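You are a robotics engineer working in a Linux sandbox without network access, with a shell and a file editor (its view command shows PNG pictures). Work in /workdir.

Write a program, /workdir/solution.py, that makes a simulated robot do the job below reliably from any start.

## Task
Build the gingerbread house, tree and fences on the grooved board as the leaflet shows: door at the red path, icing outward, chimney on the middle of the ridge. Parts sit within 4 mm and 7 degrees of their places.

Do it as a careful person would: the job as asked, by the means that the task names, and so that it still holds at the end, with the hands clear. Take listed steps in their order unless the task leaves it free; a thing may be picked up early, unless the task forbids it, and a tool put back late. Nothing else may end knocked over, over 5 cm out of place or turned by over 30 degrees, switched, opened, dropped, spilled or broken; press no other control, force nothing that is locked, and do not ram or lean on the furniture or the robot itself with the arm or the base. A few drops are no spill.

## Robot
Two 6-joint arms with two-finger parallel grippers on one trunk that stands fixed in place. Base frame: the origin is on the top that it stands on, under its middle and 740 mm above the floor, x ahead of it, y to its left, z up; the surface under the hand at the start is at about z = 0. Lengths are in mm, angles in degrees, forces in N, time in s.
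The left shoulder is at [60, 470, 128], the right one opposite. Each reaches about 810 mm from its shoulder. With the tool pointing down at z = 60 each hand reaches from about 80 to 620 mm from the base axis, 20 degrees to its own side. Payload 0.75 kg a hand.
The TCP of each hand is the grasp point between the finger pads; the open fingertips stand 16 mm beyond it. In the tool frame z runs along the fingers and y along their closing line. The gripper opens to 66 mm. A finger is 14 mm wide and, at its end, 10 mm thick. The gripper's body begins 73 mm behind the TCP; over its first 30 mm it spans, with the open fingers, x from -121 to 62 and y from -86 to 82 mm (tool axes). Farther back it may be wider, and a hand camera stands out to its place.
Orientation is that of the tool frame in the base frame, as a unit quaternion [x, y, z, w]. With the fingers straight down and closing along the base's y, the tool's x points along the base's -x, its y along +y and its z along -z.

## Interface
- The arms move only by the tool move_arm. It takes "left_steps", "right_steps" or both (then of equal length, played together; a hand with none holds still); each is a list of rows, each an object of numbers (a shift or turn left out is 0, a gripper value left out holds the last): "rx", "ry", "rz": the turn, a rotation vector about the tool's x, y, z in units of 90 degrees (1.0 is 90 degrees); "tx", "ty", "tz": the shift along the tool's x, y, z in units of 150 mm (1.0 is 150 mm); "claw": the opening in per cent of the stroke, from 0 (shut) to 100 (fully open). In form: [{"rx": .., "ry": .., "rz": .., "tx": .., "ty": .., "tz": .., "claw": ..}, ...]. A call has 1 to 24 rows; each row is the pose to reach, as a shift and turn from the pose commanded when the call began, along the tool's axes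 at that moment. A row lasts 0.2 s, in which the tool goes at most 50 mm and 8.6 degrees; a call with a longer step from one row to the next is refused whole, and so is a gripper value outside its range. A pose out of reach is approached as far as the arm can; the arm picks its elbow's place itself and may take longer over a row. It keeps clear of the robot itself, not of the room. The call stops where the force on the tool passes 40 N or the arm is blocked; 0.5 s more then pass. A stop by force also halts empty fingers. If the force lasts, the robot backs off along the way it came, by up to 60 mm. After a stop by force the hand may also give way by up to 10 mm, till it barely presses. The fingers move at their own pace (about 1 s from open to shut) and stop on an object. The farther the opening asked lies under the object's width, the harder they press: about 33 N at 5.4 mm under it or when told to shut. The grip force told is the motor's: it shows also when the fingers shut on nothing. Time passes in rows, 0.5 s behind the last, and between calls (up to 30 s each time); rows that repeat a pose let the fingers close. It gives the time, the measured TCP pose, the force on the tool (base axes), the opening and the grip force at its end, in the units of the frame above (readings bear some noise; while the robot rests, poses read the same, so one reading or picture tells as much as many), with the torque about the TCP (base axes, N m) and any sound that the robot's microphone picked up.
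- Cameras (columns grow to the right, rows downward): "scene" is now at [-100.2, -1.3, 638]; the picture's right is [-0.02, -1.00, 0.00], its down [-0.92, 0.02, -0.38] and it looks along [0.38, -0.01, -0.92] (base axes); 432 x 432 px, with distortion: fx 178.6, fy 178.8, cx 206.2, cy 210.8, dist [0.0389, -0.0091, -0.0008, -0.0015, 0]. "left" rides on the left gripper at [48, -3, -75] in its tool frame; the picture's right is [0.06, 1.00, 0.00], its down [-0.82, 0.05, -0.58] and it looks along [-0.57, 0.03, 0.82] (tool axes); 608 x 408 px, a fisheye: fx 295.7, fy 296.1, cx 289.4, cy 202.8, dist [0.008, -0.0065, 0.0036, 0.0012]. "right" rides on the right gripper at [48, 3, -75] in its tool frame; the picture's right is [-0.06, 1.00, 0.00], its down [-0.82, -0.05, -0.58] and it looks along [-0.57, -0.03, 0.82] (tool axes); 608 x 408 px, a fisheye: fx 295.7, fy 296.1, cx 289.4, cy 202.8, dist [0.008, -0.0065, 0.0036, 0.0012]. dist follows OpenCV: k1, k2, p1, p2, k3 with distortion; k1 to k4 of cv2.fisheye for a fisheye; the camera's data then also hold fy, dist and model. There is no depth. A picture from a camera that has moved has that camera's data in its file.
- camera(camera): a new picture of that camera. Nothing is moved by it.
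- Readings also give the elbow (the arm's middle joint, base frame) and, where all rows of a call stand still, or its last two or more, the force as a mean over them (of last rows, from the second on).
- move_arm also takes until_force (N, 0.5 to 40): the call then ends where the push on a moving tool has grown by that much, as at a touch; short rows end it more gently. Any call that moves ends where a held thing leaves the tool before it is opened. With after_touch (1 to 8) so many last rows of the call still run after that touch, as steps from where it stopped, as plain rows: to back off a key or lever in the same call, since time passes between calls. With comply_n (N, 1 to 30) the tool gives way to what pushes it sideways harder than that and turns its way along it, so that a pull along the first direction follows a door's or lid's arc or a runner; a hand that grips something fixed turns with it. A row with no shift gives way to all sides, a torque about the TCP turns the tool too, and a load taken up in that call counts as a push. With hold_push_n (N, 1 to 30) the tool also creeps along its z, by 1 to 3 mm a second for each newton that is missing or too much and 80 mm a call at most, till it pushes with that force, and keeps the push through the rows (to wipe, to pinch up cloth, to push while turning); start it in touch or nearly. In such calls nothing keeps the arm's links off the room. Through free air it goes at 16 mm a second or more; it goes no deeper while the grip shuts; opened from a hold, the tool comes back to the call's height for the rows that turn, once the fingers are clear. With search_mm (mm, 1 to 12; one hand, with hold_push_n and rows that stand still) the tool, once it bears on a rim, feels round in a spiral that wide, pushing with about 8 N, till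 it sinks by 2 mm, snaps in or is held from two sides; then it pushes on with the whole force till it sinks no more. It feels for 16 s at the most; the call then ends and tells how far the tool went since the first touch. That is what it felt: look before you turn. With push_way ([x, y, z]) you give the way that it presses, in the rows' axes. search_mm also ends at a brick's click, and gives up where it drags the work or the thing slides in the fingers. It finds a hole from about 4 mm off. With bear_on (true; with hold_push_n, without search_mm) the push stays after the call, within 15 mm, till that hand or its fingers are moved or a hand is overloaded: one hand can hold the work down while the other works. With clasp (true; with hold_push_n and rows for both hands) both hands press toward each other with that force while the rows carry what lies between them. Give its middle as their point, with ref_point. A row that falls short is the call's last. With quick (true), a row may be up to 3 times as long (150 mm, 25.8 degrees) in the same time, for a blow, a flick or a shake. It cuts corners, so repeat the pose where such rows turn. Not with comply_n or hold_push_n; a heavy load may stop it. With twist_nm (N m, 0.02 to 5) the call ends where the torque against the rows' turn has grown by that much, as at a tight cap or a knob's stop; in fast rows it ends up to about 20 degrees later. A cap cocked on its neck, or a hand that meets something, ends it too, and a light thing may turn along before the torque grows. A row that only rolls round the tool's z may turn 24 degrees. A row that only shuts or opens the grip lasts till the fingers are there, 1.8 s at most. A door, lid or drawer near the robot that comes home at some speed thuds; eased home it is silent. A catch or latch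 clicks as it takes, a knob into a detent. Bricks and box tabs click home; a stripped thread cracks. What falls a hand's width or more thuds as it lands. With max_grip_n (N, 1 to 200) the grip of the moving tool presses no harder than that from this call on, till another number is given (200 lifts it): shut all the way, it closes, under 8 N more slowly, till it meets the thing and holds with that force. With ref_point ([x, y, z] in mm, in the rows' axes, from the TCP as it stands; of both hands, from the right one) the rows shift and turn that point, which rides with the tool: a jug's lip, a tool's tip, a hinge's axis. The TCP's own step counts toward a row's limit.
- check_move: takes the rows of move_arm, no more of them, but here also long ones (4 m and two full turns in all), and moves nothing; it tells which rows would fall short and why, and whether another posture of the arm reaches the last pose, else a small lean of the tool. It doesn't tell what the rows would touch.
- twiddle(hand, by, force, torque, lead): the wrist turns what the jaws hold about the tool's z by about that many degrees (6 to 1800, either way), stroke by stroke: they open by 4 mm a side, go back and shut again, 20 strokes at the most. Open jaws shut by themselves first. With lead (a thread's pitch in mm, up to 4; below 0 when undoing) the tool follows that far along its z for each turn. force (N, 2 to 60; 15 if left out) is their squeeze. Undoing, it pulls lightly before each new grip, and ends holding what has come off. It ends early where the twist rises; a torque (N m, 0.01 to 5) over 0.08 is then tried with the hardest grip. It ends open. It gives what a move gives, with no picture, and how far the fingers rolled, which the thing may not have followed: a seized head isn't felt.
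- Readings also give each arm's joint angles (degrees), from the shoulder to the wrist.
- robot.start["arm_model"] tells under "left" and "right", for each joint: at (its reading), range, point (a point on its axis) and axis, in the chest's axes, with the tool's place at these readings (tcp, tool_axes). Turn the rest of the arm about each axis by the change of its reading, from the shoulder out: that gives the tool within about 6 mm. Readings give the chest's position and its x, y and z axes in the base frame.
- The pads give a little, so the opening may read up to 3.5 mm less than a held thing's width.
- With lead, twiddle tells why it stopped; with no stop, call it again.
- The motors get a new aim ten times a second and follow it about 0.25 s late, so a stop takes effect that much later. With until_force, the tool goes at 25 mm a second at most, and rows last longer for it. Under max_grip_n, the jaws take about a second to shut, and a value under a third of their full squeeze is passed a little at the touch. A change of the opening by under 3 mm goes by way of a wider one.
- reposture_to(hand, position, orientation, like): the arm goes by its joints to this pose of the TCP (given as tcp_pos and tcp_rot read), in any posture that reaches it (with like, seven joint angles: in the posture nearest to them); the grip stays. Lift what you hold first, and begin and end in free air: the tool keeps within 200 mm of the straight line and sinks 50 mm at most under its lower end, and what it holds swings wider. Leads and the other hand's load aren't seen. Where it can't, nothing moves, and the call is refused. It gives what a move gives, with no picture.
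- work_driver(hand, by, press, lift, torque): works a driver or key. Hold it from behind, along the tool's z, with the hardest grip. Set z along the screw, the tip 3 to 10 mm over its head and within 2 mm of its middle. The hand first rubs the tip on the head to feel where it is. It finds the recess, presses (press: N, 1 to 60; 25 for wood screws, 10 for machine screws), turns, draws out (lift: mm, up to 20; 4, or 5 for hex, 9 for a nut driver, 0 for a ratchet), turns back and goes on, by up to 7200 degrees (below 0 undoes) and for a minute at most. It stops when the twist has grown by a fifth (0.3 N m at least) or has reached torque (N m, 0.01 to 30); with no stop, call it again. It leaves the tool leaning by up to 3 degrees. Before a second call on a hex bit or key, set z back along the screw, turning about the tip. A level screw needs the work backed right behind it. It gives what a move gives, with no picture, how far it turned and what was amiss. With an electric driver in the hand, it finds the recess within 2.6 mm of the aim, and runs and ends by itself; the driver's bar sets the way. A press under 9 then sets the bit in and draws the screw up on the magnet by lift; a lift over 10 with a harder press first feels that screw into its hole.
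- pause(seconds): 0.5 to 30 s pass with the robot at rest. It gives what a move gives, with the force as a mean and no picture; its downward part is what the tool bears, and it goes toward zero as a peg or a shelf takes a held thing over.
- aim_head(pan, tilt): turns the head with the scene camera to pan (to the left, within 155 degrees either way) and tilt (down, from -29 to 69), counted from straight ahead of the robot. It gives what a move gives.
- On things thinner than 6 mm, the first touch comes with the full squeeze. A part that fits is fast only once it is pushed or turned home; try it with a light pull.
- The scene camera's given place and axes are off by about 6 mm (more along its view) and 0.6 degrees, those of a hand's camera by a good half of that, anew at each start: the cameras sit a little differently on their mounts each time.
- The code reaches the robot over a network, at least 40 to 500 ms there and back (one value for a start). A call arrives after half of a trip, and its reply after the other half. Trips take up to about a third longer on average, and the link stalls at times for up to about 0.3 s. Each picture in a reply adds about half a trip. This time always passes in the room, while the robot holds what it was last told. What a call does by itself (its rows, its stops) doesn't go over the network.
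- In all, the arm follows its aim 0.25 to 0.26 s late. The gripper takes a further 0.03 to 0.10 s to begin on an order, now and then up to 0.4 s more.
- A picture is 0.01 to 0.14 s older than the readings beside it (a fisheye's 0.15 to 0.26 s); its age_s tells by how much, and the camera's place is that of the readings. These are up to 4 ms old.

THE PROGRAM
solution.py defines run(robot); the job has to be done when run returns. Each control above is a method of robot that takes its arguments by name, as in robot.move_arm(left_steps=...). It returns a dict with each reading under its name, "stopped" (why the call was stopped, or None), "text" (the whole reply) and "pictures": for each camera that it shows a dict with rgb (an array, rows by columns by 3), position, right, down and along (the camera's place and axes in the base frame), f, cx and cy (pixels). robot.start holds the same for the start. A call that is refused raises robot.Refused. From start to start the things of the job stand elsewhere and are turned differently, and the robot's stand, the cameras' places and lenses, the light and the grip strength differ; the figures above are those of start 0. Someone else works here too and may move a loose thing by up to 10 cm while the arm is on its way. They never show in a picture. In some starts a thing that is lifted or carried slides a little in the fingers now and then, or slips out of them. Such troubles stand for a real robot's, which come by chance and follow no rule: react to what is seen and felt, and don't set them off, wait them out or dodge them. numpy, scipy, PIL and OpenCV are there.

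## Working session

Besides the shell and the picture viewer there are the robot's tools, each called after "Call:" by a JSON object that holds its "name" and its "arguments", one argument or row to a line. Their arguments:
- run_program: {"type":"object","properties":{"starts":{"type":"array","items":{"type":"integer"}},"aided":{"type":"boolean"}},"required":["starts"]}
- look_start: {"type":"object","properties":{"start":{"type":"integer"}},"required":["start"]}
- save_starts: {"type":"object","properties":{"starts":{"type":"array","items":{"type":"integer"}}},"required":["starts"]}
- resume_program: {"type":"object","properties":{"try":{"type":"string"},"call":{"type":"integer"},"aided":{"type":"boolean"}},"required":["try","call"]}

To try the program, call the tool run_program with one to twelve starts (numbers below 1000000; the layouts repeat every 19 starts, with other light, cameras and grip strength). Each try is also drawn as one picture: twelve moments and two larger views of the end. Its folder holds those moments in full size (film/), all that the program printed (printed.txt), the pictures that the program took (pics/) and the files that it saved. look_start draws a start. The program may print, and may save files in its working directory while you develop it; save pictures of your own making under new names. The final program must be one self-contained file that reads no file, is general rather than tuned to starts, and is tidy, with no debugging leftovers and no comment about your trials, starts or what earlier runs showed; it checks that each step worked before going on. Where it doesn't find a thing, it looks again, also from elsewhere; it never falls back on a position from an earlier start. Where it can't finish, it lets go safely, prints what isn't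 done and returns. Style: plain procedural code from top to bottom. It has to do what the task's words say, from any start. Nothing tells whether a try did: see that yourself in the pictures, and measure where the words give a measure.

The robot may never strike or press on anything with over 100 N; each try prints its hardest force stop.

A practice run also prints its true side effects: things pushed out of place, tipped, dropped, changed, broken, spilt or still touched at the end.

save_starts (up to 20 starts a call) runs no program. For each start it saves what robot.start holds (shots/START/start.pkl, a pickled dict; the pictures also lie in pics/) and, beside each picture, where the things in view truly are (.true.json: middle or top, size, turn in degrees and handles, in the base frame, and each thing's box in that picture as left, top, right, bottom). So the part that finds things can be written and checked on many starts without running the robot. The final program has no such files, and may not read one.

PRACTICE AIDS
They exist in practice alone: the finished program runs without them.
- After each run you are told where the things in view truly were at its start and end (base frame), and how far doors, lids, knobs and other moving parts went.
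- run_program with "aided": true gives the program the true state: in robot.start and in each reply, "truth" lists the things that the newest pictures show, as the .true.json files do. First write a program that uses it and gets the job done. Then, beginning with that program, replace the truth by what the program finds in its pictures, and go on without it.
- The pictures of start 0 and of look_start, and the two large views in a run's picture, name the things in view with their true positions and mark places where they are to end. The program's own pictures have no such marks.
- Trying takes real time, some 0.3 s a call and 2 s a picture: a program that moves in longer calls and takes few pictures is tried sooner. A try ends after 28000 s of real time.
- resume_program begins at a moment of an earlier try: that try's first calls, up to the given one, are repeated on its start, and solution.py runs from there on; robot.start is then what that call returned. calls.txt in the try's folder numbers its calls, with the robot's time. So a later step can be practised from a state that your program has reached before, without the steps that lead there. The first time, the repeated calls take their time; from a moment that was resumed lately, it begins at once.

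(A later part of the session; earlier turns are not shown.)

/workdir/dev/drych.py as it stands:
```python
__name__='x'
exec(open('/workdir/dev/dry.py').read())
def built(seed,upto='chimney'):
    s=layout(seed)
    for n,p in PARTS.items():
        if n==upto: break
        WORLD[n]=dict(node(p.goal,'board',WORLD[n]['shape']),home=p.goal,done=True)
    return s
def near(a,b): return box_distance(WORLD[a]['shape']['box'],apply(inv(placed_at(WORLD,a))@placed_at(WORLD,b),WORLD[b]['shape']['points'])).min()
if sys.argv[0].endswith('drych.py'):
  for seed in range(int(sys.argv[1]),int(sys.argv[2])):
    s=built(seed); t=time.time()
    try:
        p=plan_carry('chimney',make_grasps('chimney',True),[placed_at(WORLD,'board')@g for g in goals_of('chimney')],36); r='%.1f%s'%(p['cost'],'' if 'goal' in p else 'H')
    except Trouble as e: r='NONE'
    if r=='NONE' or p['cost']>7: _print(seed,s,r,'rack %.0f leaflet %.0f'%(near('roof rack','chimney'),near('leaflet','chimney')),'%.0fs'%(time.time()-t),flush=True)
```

```bash
cd /workdir; cat src/i_job.py
```

```text
# ---------------------------------------------------------------- handling the parts

FINGERTIPS = np.array([(0, 0, 16.0), (0, 0, 0)])
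ATTEMPTS = 6
OFFSETS = ((0, 0), (0, 0.3), (0.9, 0.9), (-0.9, -0.7))  # where a part is tried, along and across its slot
RELEASES = collections.Counter()


def holder():
    return ARMS[WORLD["grip"]["parent"]] if "grip" in WORLD else None


def in_hand(name):
    return WORLD["grip"]["T"] @ WORLD[name]["T"]


def present_grasp(name):
    return dict(T=inv(in_hand(name)), width=WORLD["grip"]["width"], cost=0, least=0.5)


def stand_off(arm, T, opening):
    """A posture a hand's width short of a tool pose, from which to look before going on."""
    inward, cloud = unit((arm["shoulder"] - T[:3, 3]) * (1, 1, 0)), surroundings(arm)
    for rise, pull in ((80, 0), (80, 40), (60, 80), (45, 0), (45, 50), (30, 100), (20, 0), (20, 40)):
        q = joints_for(arm, shift(*inward * pull + (0, 0, rise)) @ T)
        if leeway(q) > 2 and arm_room(arm, q, opening, cloud) > 20:
            return q
    return reach_for(arm, T)


def retreat(arm):
    """Leaves a tight spot, unless the way out is tighter still: upward with a part, else back along the fingers."""
    cloud = surroundings(arm)
    for _ in range(5):
        T = shift(z=22) @ true_tool(arm) if arm is holder() else true_tool(arm) @ shift(z=-22)
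        now, then = (arm_room(arm, q, arm["opening"], cloud) for q in (arm["q"], joints_for(arm, T)))
        if now > 14 or then < now - 2 or hand_room(T, STROKE, FIXTURES) < 3 or leeway(joints_for(arm, T)) < 0:
            break
        slide(arm, T)


def play_at(arm, T, width):
    """By how much the fingers have room to open at a tool pose."""
    cloud = surroundings(arm)
    return next((play for play in (PLAY, 13) if grasp_room(T, width + play, cloud) > 3), LEAST_PLAY)


def let_go(arm, name, width):
    """Opens the fingers as wide as there is room for, and draws them back."""
    T = true_tool(arm)
    send(arm, [arm["q"] + slack(arm, arm["q"])[0]])
    set_opening(arm, width + play_at(arm, T, width))
    slide(arm, T @ shift(z=-draw_back(name, inv(placed_at(WORLD, name)) @ T)), 8)


def grip(arm, name, grasp, play=PLAY):
    """Lines the hand up with a part by its own camera and shuts it there."""
    opening, tracked = grasp["width"] + play, company(name, lineage(WORLD, name)[-1])

    def tool(back):
        return placed_at(WORLD, name) @ grasp["T"] @ shift(z=-back)

    clear = draw_back(name, grasp["T"])
    if not holder():
        travel(arm, stand_off(arm, tool(clear), STROKE), opening)
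        observe([arm], tracked)
    travel(arm, reach_for(arm, tool(clear)), opening)
    observe([arm], tracked)
    settle(arm, tool(clear), FINGERTIPS, 2.5)
    slide(arm, tool(0), 10)
    if settle(arm, tool(0), FINGERTIPS, 1.3) > 4:
        raise Trouble(f"the fingers can't get at the {name}")
    off = untwist(inv(true_tool(arm)) @ tool(0))
    set_opening(arm, 0)
    if not -5 < arm["opening"] - grasp["width"] < 2.5:
        set_opening(arm, opening)
        raise Trouble(f"the fingers missed the {name}")
    sigma = KNOB_SIGMA if grasp["width"] == 2 * KNOB_RADIUS else GRIP_SIGMA
    hold = node(twist(off * (sigma > 1.5)), arm["hand"], None, sigma)
    return {"grip": dict(hold, width=grasp["width"], opening=arm["opening"], first_sigma=sigma),
            name: node(inv(grasp["T"]), "grip", WORLD[name]["shape"])}


def pick(arm, name, grasp):
    lift = PARTS[name].clear if WORLD[name]["parent"] == "board" else 30
    go_to_rest(ARMS[arm["other"]])
    WORLD.update(grip(arm, name, grasp))
    slide(arm, shift(z=lift) @ true_tool(arm), 8)


def facing_cost(arm, T):
    """Ranks viewpoints that are near, quickly reached and face a plate at T."""
    def cost(postures, stands, cameras):
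        facing = abs(unit(cameras[:, :3, 3] - T[:3, 3]) @ T[:3, 1])
        return 10 * (1 - facing) + stands[:, 2] / 50 + abs(postures - arm["q"]).max(1) / 40
    return cost


def check_grip(arm, name):
    """Lets the free hand look how a part sits in the fingers."""
    other = ARMS[arm["other"]]
    choices = viewpoints(other, WORLD, [name], arm["hand"], surroundings(other), arm_boxes(arm, arm["q"], arm["opening"]),
                         facing_cost(other, placed_at(WORLD, name)), 8)
    observe([other, arm] if move_to_view(other, choices) else [arm], [name])


def hand_over(giver, name, grasp, place):
    taker, width = ARMS[giver["other"]], WORLD["grip"]["width"]
    go_to_rest(taker)
    travel(giver, reach_for(giver, place @ inv(in_hand(name))))
    check_grip(giver, name)
    WORLD.update(grip(taker, name, grasp))
    let_go(giver, name, width)
    retreat(giver)
    go_to_rest(giver)


def set_aside(arm, name, T):
    """Puts a held part down on the table."""
    tool = T @ inv(in_hand(name))
    go_to_rest(ARMS[arm["other"]])
    travel(arm, stand_off(arm, shift(z=30) @ tool, arm["opening"]))
    travel(arm, reach_for(arm, shift(z=30) @ tool))
    sink(arm, name, tool, -1, 0, False)
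    WORLD.update(set_down(name, T))
    WORLD[name + " spot"]["doubt"] = STALE
    let_go(arm, name, WORLD.pop("grip")["width"])


def aim_of(name, goal, height=0):
    """Where a part belongs, going by where its guides really stand at that height, or else at its middle.

    What is only laid on hardly follows the gables' lean along the ridge.
    """
    point = apply(goal, (0, 0, height or WORLD[name]["shape"]["box"][:, 2].mean()))
    drifts = [apply(WORLD[guide]["T"] @ inv(PARTS[guide].goal), point) - point
              for guide in PARTS[name].guides if WORLD[guide]["parent"] == "board"]
    drift = np.mean(drifts or [np.zeros(3)], 0).clip(-2, 2) * (1, 1 if PARTS[name].entries[-1] else 0.3, 1)
    return placed_at(WORLD, "board") @ shift(*drift) @ goal


def nearest_goal(name):
    return min(goals_of(name), key=lambda goal: gap(placed_at(WORLD, "board") @ goal, placed_at(WORLD, name))[1])


def offset_of(name):
    """How a part is shifted and turned against its place."""
    return untwist(inv(aim_of(name, nearest_goal(name))) @ placed_at(WORLD, name))


def misplacement(name):
    """By how many mm a part's middle and by how many degrees it is off its place."""
    middle = shift(*WORLD[name]["shape"]["box"].mean(0))
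    return gap(middle, twist(offset_of(name)) @ middle)


def is_caught(name):
    """Whether a part is so deep in the slots of others that it stays there, and would drag them along if lifted."""
    off = offset_of(name)
    return off[2] < PARTS[name].caught and length(off[:2]) < 10 and length(off[3:]) < 15


def watch_place(arm, name, goal):
    """Brings the other hand's camera to where it sees the part go in; gives the arms that can look."""
    other, part, width = ARMS[arm["other"]], PARTS[name], WORLD["grip"]["width"]
    heights = (0, min(part.entries[-1], 28) + 8, part.clear)
    tools = [shift(z=height) @ aim_of(name, goal) @ inv(in_hand(name)) for height in heights]
    postures = [joints_for(arm, T) for T in tools + [tools[0] @ shift(z=-DRAW_BACK)]]
    points = np.vstack([apply(T @ in_hand(name), WORLD[name]["shape"]["points"]) for T in tools])
    cloud = np.vstack([surroundings(other), np.insert(points, 3, 0, 1), *(arm_cloud(arm, q, width) for q in postures)])
    nodes, boxes = {**WORLD, arm["hand"]: node(tools[1])}, arm_boxes(arm, postures[1], width)
    for margin in (35, 22):
        if move_to_view(other, viewpoints(other, nodes, company(name, "board"), "board", cloud, boxes,
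                                          facing_cost(other, aim_of(name, goal)), 14, margin)):
            return [arm, other]
    go_to_rest(other)
    return [arm]


def foot(name):
    """Two points on a held part's lower edge, in the tool's frame."""
    (x0, _, z0), (x1, _, _) = WORLD[name]["shape"]["box"]
    return apply(in_hand(name), [(0.8 * x0, 0, z0), (0.8 * x1, 0, z0)])


def sink(arm, name, T, level, rocks, by_shoulder):
    """Lowers the tool in short steps to a level over T, rocking it where it binds; tells whether it got there."""
    def height():
        return true_tool(arm)[2, 3] - T[2, 3]

    while height() > level + 1.2 and rocks >= 0:
        start = height()
        drop = min(7, start - level + 2)
        if by_shoulder:
            step_joints(arm, shoulder_step(arm, arm["q"], foot(name).mean(0), drop))
        else:
            slide(arm, shift(z=start - drop) @ T, 4)
        if start - height() < 0.4 * drop:
            rocks -= 1
            if rocks >= 0:
                rock(arm)
    return height() < level + 1.2


def lead_in(arm, name, T, drop):
    """The tool pose from which the shoulder alone, which goes truest, lowers a part by so much to where it is at T."""
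    q = reach_for(arm, T)
    return true_tool(arm, q + shoulder_step(arm, q, foot(name).mean(0), -drop))


def edge_toward(arm, name, T, axes):
    """Nudges a part that is between others toward where it is with the tool at T, but only in these of its axes."""
    now = true_tool(arm) @ in_hand(name)
    step = twist(untwist(inv(now) @ T @ in_hand(name)) * axes)
    settle(arm, now @ step @ inv(in_hand(name)), foot(name), 0.8, 3)


def enter(arms, name, goal, entry, offset):
    """Lines a part up just over a height and takes it past there; tells whether it went."""
    arm, part = arms[0], PARTS[name]

    def tool():
        aside = shift(offset[0], offset[1] + part.bias)
        return shift(z=entry) @ aim_of(name, goal, entry) @ aside @ inv(in_hand(name))

    def over():
        return lead_in(arm, name, tool(), 5.5 if entry else 8)

    if entry > part.caught + 5:
        for _ in range(3):
            before = over()
            settle(arm, before, foot(name), 1.5)
            observe(arms, company(name, "board"))
            if length(apply(over(), foot(name)) - apply(before, foot(name))).max() < 2.5:
                break
        settle(arm, over(), foot(name), 0.8)
    else:
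        slide(arm, over())
        if any(offset):  # between other parts, nudges soon make it bind: only after a miss, and only across the slots
            observe(arms, company(name, "board"))
            edge_toward(arm, name, over(), (0, 1, 0, 0, 0, 1))
    return sink(arm, name, tool(), -4.5 if entry else 0, 2 if entry else 0, True) or not entry


def insert(arms, name, goal, tolerance):
    """Brings a part from over its place down into it; tells whether it is to be let go there."""
    arm, part = arms[0], PARTS[name]

    def tool(height):
        return shift(z=height) @ aim_of(name, goal) @ inv(in_hand(name))

    settle(arm, tool(part.clear), foot(name), 2.5)
    if all(any(enter(arms, name, goal, entry, offset) for offset in OFFSETS) for entry in part.entries):
        if part.entries[-1]:
            sink(arm, name, tool(0), 0, 2, False)
        observe(arms, company(name, "board"))
        distance, angle = misplacement(name)
        if is_caught(name) or distance < tolerance and angle < 4:
            return True
    slide(arm, shift(z=tool(part.clear)[2, 3] - true_tool(arm)[2, 3]) @ true_tool(arm), 8)
    observe(arms, company(name, "board"))
    return False


def leave(arm, name):
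    """Lets a part go on the board, and notes how it was held."""
    T, grasp = inv(placed_at(WORLD, "board")) @ placed_at(WORLD, name), present_grasp(name)
    del WORLD["grip"]
    WORLD[name] = dict(node(T, "board", WORLD[name]["shape"], SETTLING_SIGMA), hand=arm["hand"], grasp=grasp)
    RELEASES[name] += 1
    let_go(arm, name, grasp["width"])


def confirm(arms, name):
    """Looks how a part has come to rest on the board or in its rack; one let go too high in slots may have sunk."""
    off = offset_of(name)
    shares = np.arange(0, off[2] - 2.5, 5) / off[2] if is_caught(name) else []
    sunk = [{name: dict(WORLD[name], T=WORLD[name]["T"] @ inv(twist(off)) @ twist(off * share))} for share in shares]
    observe(arms, company(name, WORLD[name]["parent"]), sunk)
    if WORLD[name]["matched"] >= 15:
        distance, angle = misplacement(name)
        WORLD[name].update(home=WORLD[name]["T"], sigma=SEATED_SIGMA,
                           done=distance < min(2.5 + 0.3 * RELEASES[name], 3.8) and angle < 5)


def place(arm, name, goal):
    """Takes a held part over its place, puts it in and lets go."""
    def tool():
        return shift(z=PARTS[name].clear) @ aim_of(name, goal) @ inv(in_hand(name))

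    go_to_rest(ARMS[arm["other"]])
    travel(arm, stand_off(arm, tool(), arm["opening"]))
    arms = watch_place(arm, name, goal)
    observe(arms, company(name, "board"))
    travel(arm, reach_for(arm, tool()))
    observe(arms, company(name, "board"))
    WORLD["grip"]["sigma"] = MEASURED_GRIP_SIGMA
    tolerances = (2.8,) * 3 if PARTS[name].entries[-1] else (1.6, 2, 2.4, 2.8)  # what is laid on stays as it is laid
    if not any(insert(arms, name, goal, tolerance) for tolerance in tolerances):
        raise Trouble(f"the {name} does not go into its place")
    leave(arm, name)
    confirm(arms[::-1], name)


def press_home(name):
    """Takes hold again of a part that sticks in its slots, and works it down from there."""
    arm, grasp, goal = ARMS[WORLD[name]["hand"]], WORLD[name]["grasp"], nearest_goal(name)
    WORLD.update(grip(arm, name, grasp, play_at(arm, placed_at(WORLD, name) @ grasp["T"], grasp["width"])))
    arms = watch_place(arm, name, goal)
    observe(arms, company(name, "board"))
    T, height = aim_of(name, goal) @ inv(in_hand(name)), offset_of(name)[2]
    slide(arm, shift(z=4) @ true_tool(arm))
    edge_toward(arm, name, lead_in(arm, name, shift(z=height) @ T, 4), (1, 0, 1, 0, 0, 0))
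    if sink(arm, name, T, max(height - 4.5, 0), 2, True):
        sink(arm, name, T, 0, 2, False)
    observe(arms, company(name, "board"))
    leave(arm, name)
    confirm(arms[::-1], name)


def is_home(name):
    return WORLD[name].get("done", False)


def is_covered(name):
    return any(WORLD[other]["parent"] == "board" for other in PARTS[name].cover)


def check_on(name):
    """Looks at a part on the board or in a rack from up to three sides; if none shows it, it is lost."""
    arm, base, used = free_arm_near(name), WORLD[name]["parent"], []
    go_to_rest(ARMS[arm["other"]])

    def cost(postures, stands, cameras):
        fresh = length(cameras[:, None, :3, 3] - np.reshape(used, (-1, 3))).min(1, initial=np.inf) > 120
        return np.where(fresh, facing_cost(arm, placed_at(WORLD, name))(postures, stands, cameras), np.inf)

    for _ in range(3):
        with contextlib.suppress(Unseen):
            aim_camera(arm, name, cost)
            used.append((true_tool(arm) @ camera_mount(arm))[:3, 3])
            confirm([arm], name)
        if "home" in WORLD[name]:
            return
    WORLD.update(set_down(name, NOWHERE))


def seek(name):
    """Looks for a lost part: in its place, in its rack, and then all over the table."""
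    part = PARTS[name]
    for base, T in [("board", part.goal)] + ([(part.rack, shift(*part.slot))] if part.rack else []):
        if doubt(base):
            find(base)
        WORLD[name] = node(T, base, WORLD[name]["shape"], 2 * SETTLING_SIGMA)
        check_on(name)
        if "home" in WORLD[name]:
            return
    find(name)


def carry_on(name):
    """Takes the next step that brings a part to its place."""
    arm, goals, base = holder(), goals_of(name), WORLD[name]["parent"]
    if doubt("board"):
        return find("board")
    if placed_at(WORLD, name)[2, 3] < -100 and base not in RACKS:
        return seek(name)
    if name in loose_things() and doubt(name):
        return find(name)
    if base in RACKS and doubt(base):
        return find(base)
    if base in ("board", *RACKS) and "home" not in WORLD[name]:
        return check_on(name)
    if "grasp" in WORLD[name] and is_caught(name):
        return press_home(name)
    plan = plan_carry(name, make_grasps(PARTS[name].model, name in loose_things()),
                      [placed_at(WORLD, "board") @ goal for goal in goals], PARTS[name].clear,
                      arm and (arm["hand"], present_grasp(name)))
    if not arm:
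        pick(ARMS[plan["hand"]], name, plan["grasp"])
    elif "goal" in plan:
        place(arm, name, goals[plan["goal"]])
    elif "stopover" in plan:
        set_aside(arm, name, plan["stopover"])
    else:
        hand_over(arm, name, plan["taken"], plan["meeting"])


def build_in(name):
    for _ in range(14):
        if is_home(name) or "home" in WORLD[name] and is_covered(name):
            return
        carry_on(name)
    raise Trouble(f"the {name} does not get to its place")


# ---------------------------------------------------------------- the job


def set_up(robot):
    SCENE.update(robot=robot, tint=colour_cast(robot.start["pictures"]["scene"]))
    WORLD["scene eye"] = node(camera_pose(robot.start["pictures"]["scene"]))
    shapes = {**{name: name for name in LOOSE}, **{name: part.model for name, part in PARTS.items()}}
    for name, kind in shapes.items():
        WORLD[name] = node(NOWHERE, None, MODELS[kind])
        WORLD.update(set_down(name, NOWHERE))
    for name, part in PARTS.items():
        if part.rack:
            WORLD[name] = dict(node(shift(*part.slot), part.rack, MODELS[part.model], SEATED_SIGMA), home=shift(*part.slot))
    for hand in HANDS:
        ARMS[hand] = make_arm(robot, hand)
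    take_readings(robot.start, HANDS)
    for arm in ARMS.values():
        take_control(arm)
        glide(arm, rest_posture(arm))


def get_bearings(_):
    survey(LOOSE)
    find("board")
    calibrate()
    survey(RACKS)
    for rack in RACKS:
        find(rack)
    survey(("heap", "leaflet", "chimney"))
    ROOM[1, 0] = max(ROOM[1, 0], placed_at(WORLD, "leaflet")[0, 3] + 100)  # the wall is behind the leaflet
    with contextlib.suppress(Unseen):
        find("chimney")


def unseat(name):
    """Takes it as open again where exactly a part stands in its slot."""
    WORLD[name].pop("home", None)
    WORLD[name].update(sigma=2 * SETTLING_SIGMA, done=False)


def clear_hands():
    """Gets both arms out of tight spots and back to rest; a part that is caught in its slots stays there."""
    for name in filter(is_caught, held_by("grip")):
        leave(holder(), name)
    for arm in sorted(ARMS.values(), key=lambda arm: arm is holder()):
        if arm["shut"] and arm is not holder():
            set_opening(arm, arm["opening"] + LEAST_PLAY)
        with contextlib.suppress(Trouble):
            retreat(arm)
        take_control(arm)
    for arm in sorted(ARMS.values(), key=lambda arm: arm is holder()):
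        go_to_rest(arm)


def recover(name):
    """Gets the hands clear after a trouble, and looks where things are now."""
    if holder():
        set_opening(holder(), 0)
        if holder()["opening"] < WORLD["grip"]["opening"] - 3:
            del WORLD["grip"]
            WORLD.update(set_down(name, NOWHERE))
    clear_hands()
    for thing in loose_things():
        WORLD[thing + " spot"]["doubt"] = max(doubt(thing), STALE)
    survey([thing for thing in LOOSE if thing not in PARTS])
    if holder():
        WORLD["grip"]["sigma"] = WORLD["grip"]["first_sigma"]
        check_grip(holder(), name)
    elif name in PARTS and WORLD[name]["parent"] in ("board", *RACKS):
        unseat(name)


def persist(step, name):
    """Runs a step, and after a trouble anew, a few times."""
    for attempt in range(ATTEMPTS):
        DICE["spread"] = 0.4 * attempt
        try:
            if attempt:
                recover(name)
            return step(name)
        except (Trouble, SCENE["robot"].Refused) as trouble:
            print(trouble)
    raise Trouble(f"giving up after {ATTEMPTS} attempts")


def inspect(_):
    """Looks at the finished work with each hand; what does not show where it belongs is no longer taken as home."""
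    counts = dict.fromkeys(PARTS, 0)
    for arm in ARMS.values():
        go_to_rest(ARMS[arm["other"]])
        aim_camera(arm, "board", lambda postures, stands, cameras: abs(stands[:, 1] - 46) / 5 + abs(stands[:, 2] - 360) / 20)
        WORLD.update(refind(arm, "board", LOOSE_SIGMA))
        counts = {name: count + np.array([WORLD[name]["matched"], WORLD[name]["shown"]]) for name, count in counts.items()}
    for name, (matched, shown) in counts.items():
        if matched + 5 < 0.6 * shown:
            unseat(name)


def give_up():
    """Sets down what is held on a free spot of the table and gets the hands clear."""
    clear_hands()
    arm = holder()
    for name in held_by("grip"):
        stance = pose(R=placed_at(WORLD, name)[:3, :3])
        stance[2, 3] = -apply(stance, WORLD[name]["shape"]["points"])[:, 2].min()
        for T in free_spots(name, [stance]):
            if cheapest(arm["hand"], np.zeros(1), [station(name, [present_grasp(name)], T, 30, PLAY)], 1):
                set_aside(arm, name, T)
                return clear_hands()


def run(robot):
    try:
        set_up(robot)
        persist(get_bearings, "board")
        for _ in range(4):
            releases = RELEASES.total()
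            for name in PARTS:
                persist(build_in, name)
            if RELEASES.total() == releases:
                break
            persist(inspect, "board")
        persist(lambda _: [go_to_rest(arm) for arm in ARMS.values()], "board")
    except (Trouble, robot.Refused) as trouble:
        print(trouble)
        with contextlib.suppress(Trouble, robot.Refused):
            give_up()
    undone = [name for name in PARTS if not is_home(name)]
    print("Not done: " + ", ".join(undone) if undone else "All parts are in their places.")
```

```bash
cd /workdir; cp -r src /tmp/src_before_ctx11; awk 'length>120 {print FILENAME":"FNR": "length}' src/*.py | tr '\n' ' '; echo; cat dev/ed.py; cat dev/ev.sh; cat dev/check.py | head -60; cat /tmp/why.py; cat /tmp/dry2.log | cut -c1-220
```

```text
src/b_models.py:25: 126 src/c_vision.py:194: 122 src/c_vision.py:199: 122 src/c_vision.py:282: 121 src/c_vision.py:284: 123 src/c_vision.py:300: 122 src/e_motion.py:31: 123 src/e_motion.py:32: 123 src/e_motion.py:142: 122 src/f_planning.py:78: 124 src/f_planning.py:224: 121 src/f_planning.py:288: 121 src/f_planning.py:403: 125 src/g_kit.py:29: 121 src/h_looking.py:143: 125 src/h_looking.py:193: 126 src/i_job.py:102: 122 src/i_job.py:409: 124 src/i_job.py:487: 125 src/i_job.py:489: 123 
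def rep(p,*pairs):
    p='/workdir/'+p; s=open(p).read()
    for a,b in zip(pairs[::2],pairs[1::2]):
        assert s.count(a)==1,(p,s.count(a),a[:70]); s=s.replace(a,b)
    open(p,'w').write(s)
def cut(p,a,b,new):
    p='/workdir/'+p; s=open(p).read(); i=s.index(a); j=s.index(b,i+1) if b else len(s)
    open(p,'w').write(s[:i]+new+s[j:])
# ev.sh prefix [width]: notable events of all starts of a run
cd /workdir; python3 dev/check.py $1
for r in runs/$1*; do echo == $r $(grep -c hand_over $r/log.txt) handovers; grep -E 'PRINT|CRASH|STOPPED|TEXT|FAIL|check_on|unseat|give_up|False' $r/log.txt | grep -v 'All parts' | sed -e 's/ c[0-9]*\] */] /' -e 's/  */ /g' -e 's/ < carry_on < carry_on < build_in < persist//' | cut -c1-${2:-170} | head -${3:-14}; done
# check.py run...: true end places against the goals, and jumps of things between pictures
exec(open('/workdir/dev/lib.py').read())
KEY={'door gable':'door','window gable':'window','wall':'side wall','roof':'roof panel','chimney':'chimney','lower tree':'lower','upper tree':'upper','fence':'fence'}
for r in sorted(sum((glob.glob(f'runs/{a}*') for a in sys.argv[1:]),[])):
    try: H=[h for h in pickle.load(open(r+'/truths.pkl','rb')) if h[1]]
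    except Exception as e: print(r,'no truths'); continue
    last={}; jumps=[]; fin={}
    for c,tr in H:
        for t in tr:
            n=t['name']; t.setdefault('yaw',0)
            if any(w in n for w in ('board','rack','leaflet','shirt','chimney')):
                if n in last and (length(np.subtract(t['centre'],last[n]['centre']))>2.5 or abs((t['yaw']-last[n]['yaw']+180)%360-180)>2.5) and not ('chimney' in n and max(t['centre'][2],last[n]['centre'][2])>28): jumps.append('%s@%d %s'%(n.split()[-2][:4]+n.split()[-1][:3],c,np.r_[np.subtract(t['centre'],last[n]['centre']),t['yaw']-last[n]['yaw']].astype(int).tolist()))
                last[n]=t
    B=tpose(last['grooved white board']); out=[]
    seen=[t for c,tr in H[-1:] for t in tr]
    for name,(m,rack,at,goal,*_) in PARTS.items():
        G=B@goal; mid=apply(G,MODELS[m]['box'].mean(0))
        c=[t for t in seen if KEY[m] in t['name']] or [t for c,tr in H[-3:] for t in tr if KEY[m] in t['name']]
        if not c: out.append('?'); continue
        t=min(c,key=lambda t:length(t['centre']-mid)); per=180 if m in('chimney','upper tree','lower tree') else 360
        d=length(t['centre']-mid); a=max(abs((t['yaw']-heading(G)+per/2)%per-per/2),abs(t['tilt']-(51.3 if m=='roof' else 0)))
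        out.append('%.1f/%.0f'%(d,a) if d<15 else '-')
    L=open(r+'/log.txt').read().strip().split('\n')
    print(r[5:],L[-1].split(']')[0]+']',' '.join(out),'troubles',sum('PRINT' in l for l in L)-1,*jumps)
exec(open('/workdir/dev/drych.py').read())
seed=int(sys.argv[1]); name=sys.argv[2]
s=built(seed,name); _print(s,placed_at(WORLD,name)[:3,3],placed_at(WORLD,'wall rack')[:3,3],heading(placed_at(WORLD,'wall rack')))
_pc,_fw=plan_carry,find_way
def find_way(arm,goal,margin):
    r=_fw(arm,goal,margin); c=surroundings(arm); T,piv,_=chain(arm,goal+bend(arm,goal))
    _print('   way',arm['hand'],arm['q'].round(),goal.round(),margin,r and len(r),'rooms',round(arm_room(arm,arm['q'],arm['opening'],c),1),round(hand_room(T,arm['opening'],c),1),round(hand_room(T,arm['opening'],FIXTURES),1),round(link_room(piv,c),1),T[:3,3]); return r
def plan_carry(*a):
    p=_pc(*a); _print(p['hand'],round(p['cost'],1),p['grasp']['T'][:3,3],p['grasp']['T'][:3,2],p['grasp']['T'][:3,0],*([p['taken']['T'][:3,3],p['taken']['T'][:3,2],p['taken']['T'][:3,0]] if 'taken' in p else [])); return p
build_in(name)
27 S[457 143] bo[215  10  20]-146 ch[ 317 -458    0]-36 ok H1 116s []
28 S[557 143] bo[316 -20  20]19 ch[ 476 -442    0]-17 ok H0 88s []
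29 S[607  93] bo[302 -27  20]8 ch[ 507 -474    0]-147 ok H0 79s []
30 S[457  93] bo[202 -36  20]-73 ch[ 333 -464    0]-177 ok H2 178s []
31 S[557 143] bo[279  -9  20]-30 ch[ 447 -449    0]-112 ok H0 130s []
32 S[607  93] bo[307 -45  20]24 ch[ 433 -499   18]-15 ok H1 157s []
33 S[607  93] bo[364 -73  20]-23 ch[ 399 -478    0]-135 ok H3 146s []
34 S[457  93] bo[222 -54  20]158 ch[ 288 -493    0]-1 FAIL second fence Trouble('giving up after 6 attempts') H3 232s [('no grasp brings the second fence to its place<plan_carry<carry_on<build_in<persist', 6)]
35 S[457  93] bo[224 -73  20]-9 ch[ 244 -486   11]-94 ok H3 202s [('no grasp brings the chimney to its place<plan_carry<carry_on<build_in<persist', 1)]
36 S[507  93] bo[220 -64  20]-24 ch[ 397 -472   18]-173 ok H2 168s []
37 S[457 143] bo[223  -9  20]-106 ch[ 376 -439    0]-35 ok H2 165s []
38 S[507  93] bo[260 -28  20]48 ch[ 330 -455   18]-141 ok H1 100s []
39 S[607 143] bo[344  23  20]35 ch[ 418 -471    0]-118 ok H26 200s [('the upper tree does not get to its place<build_in<persist', 1)]
```

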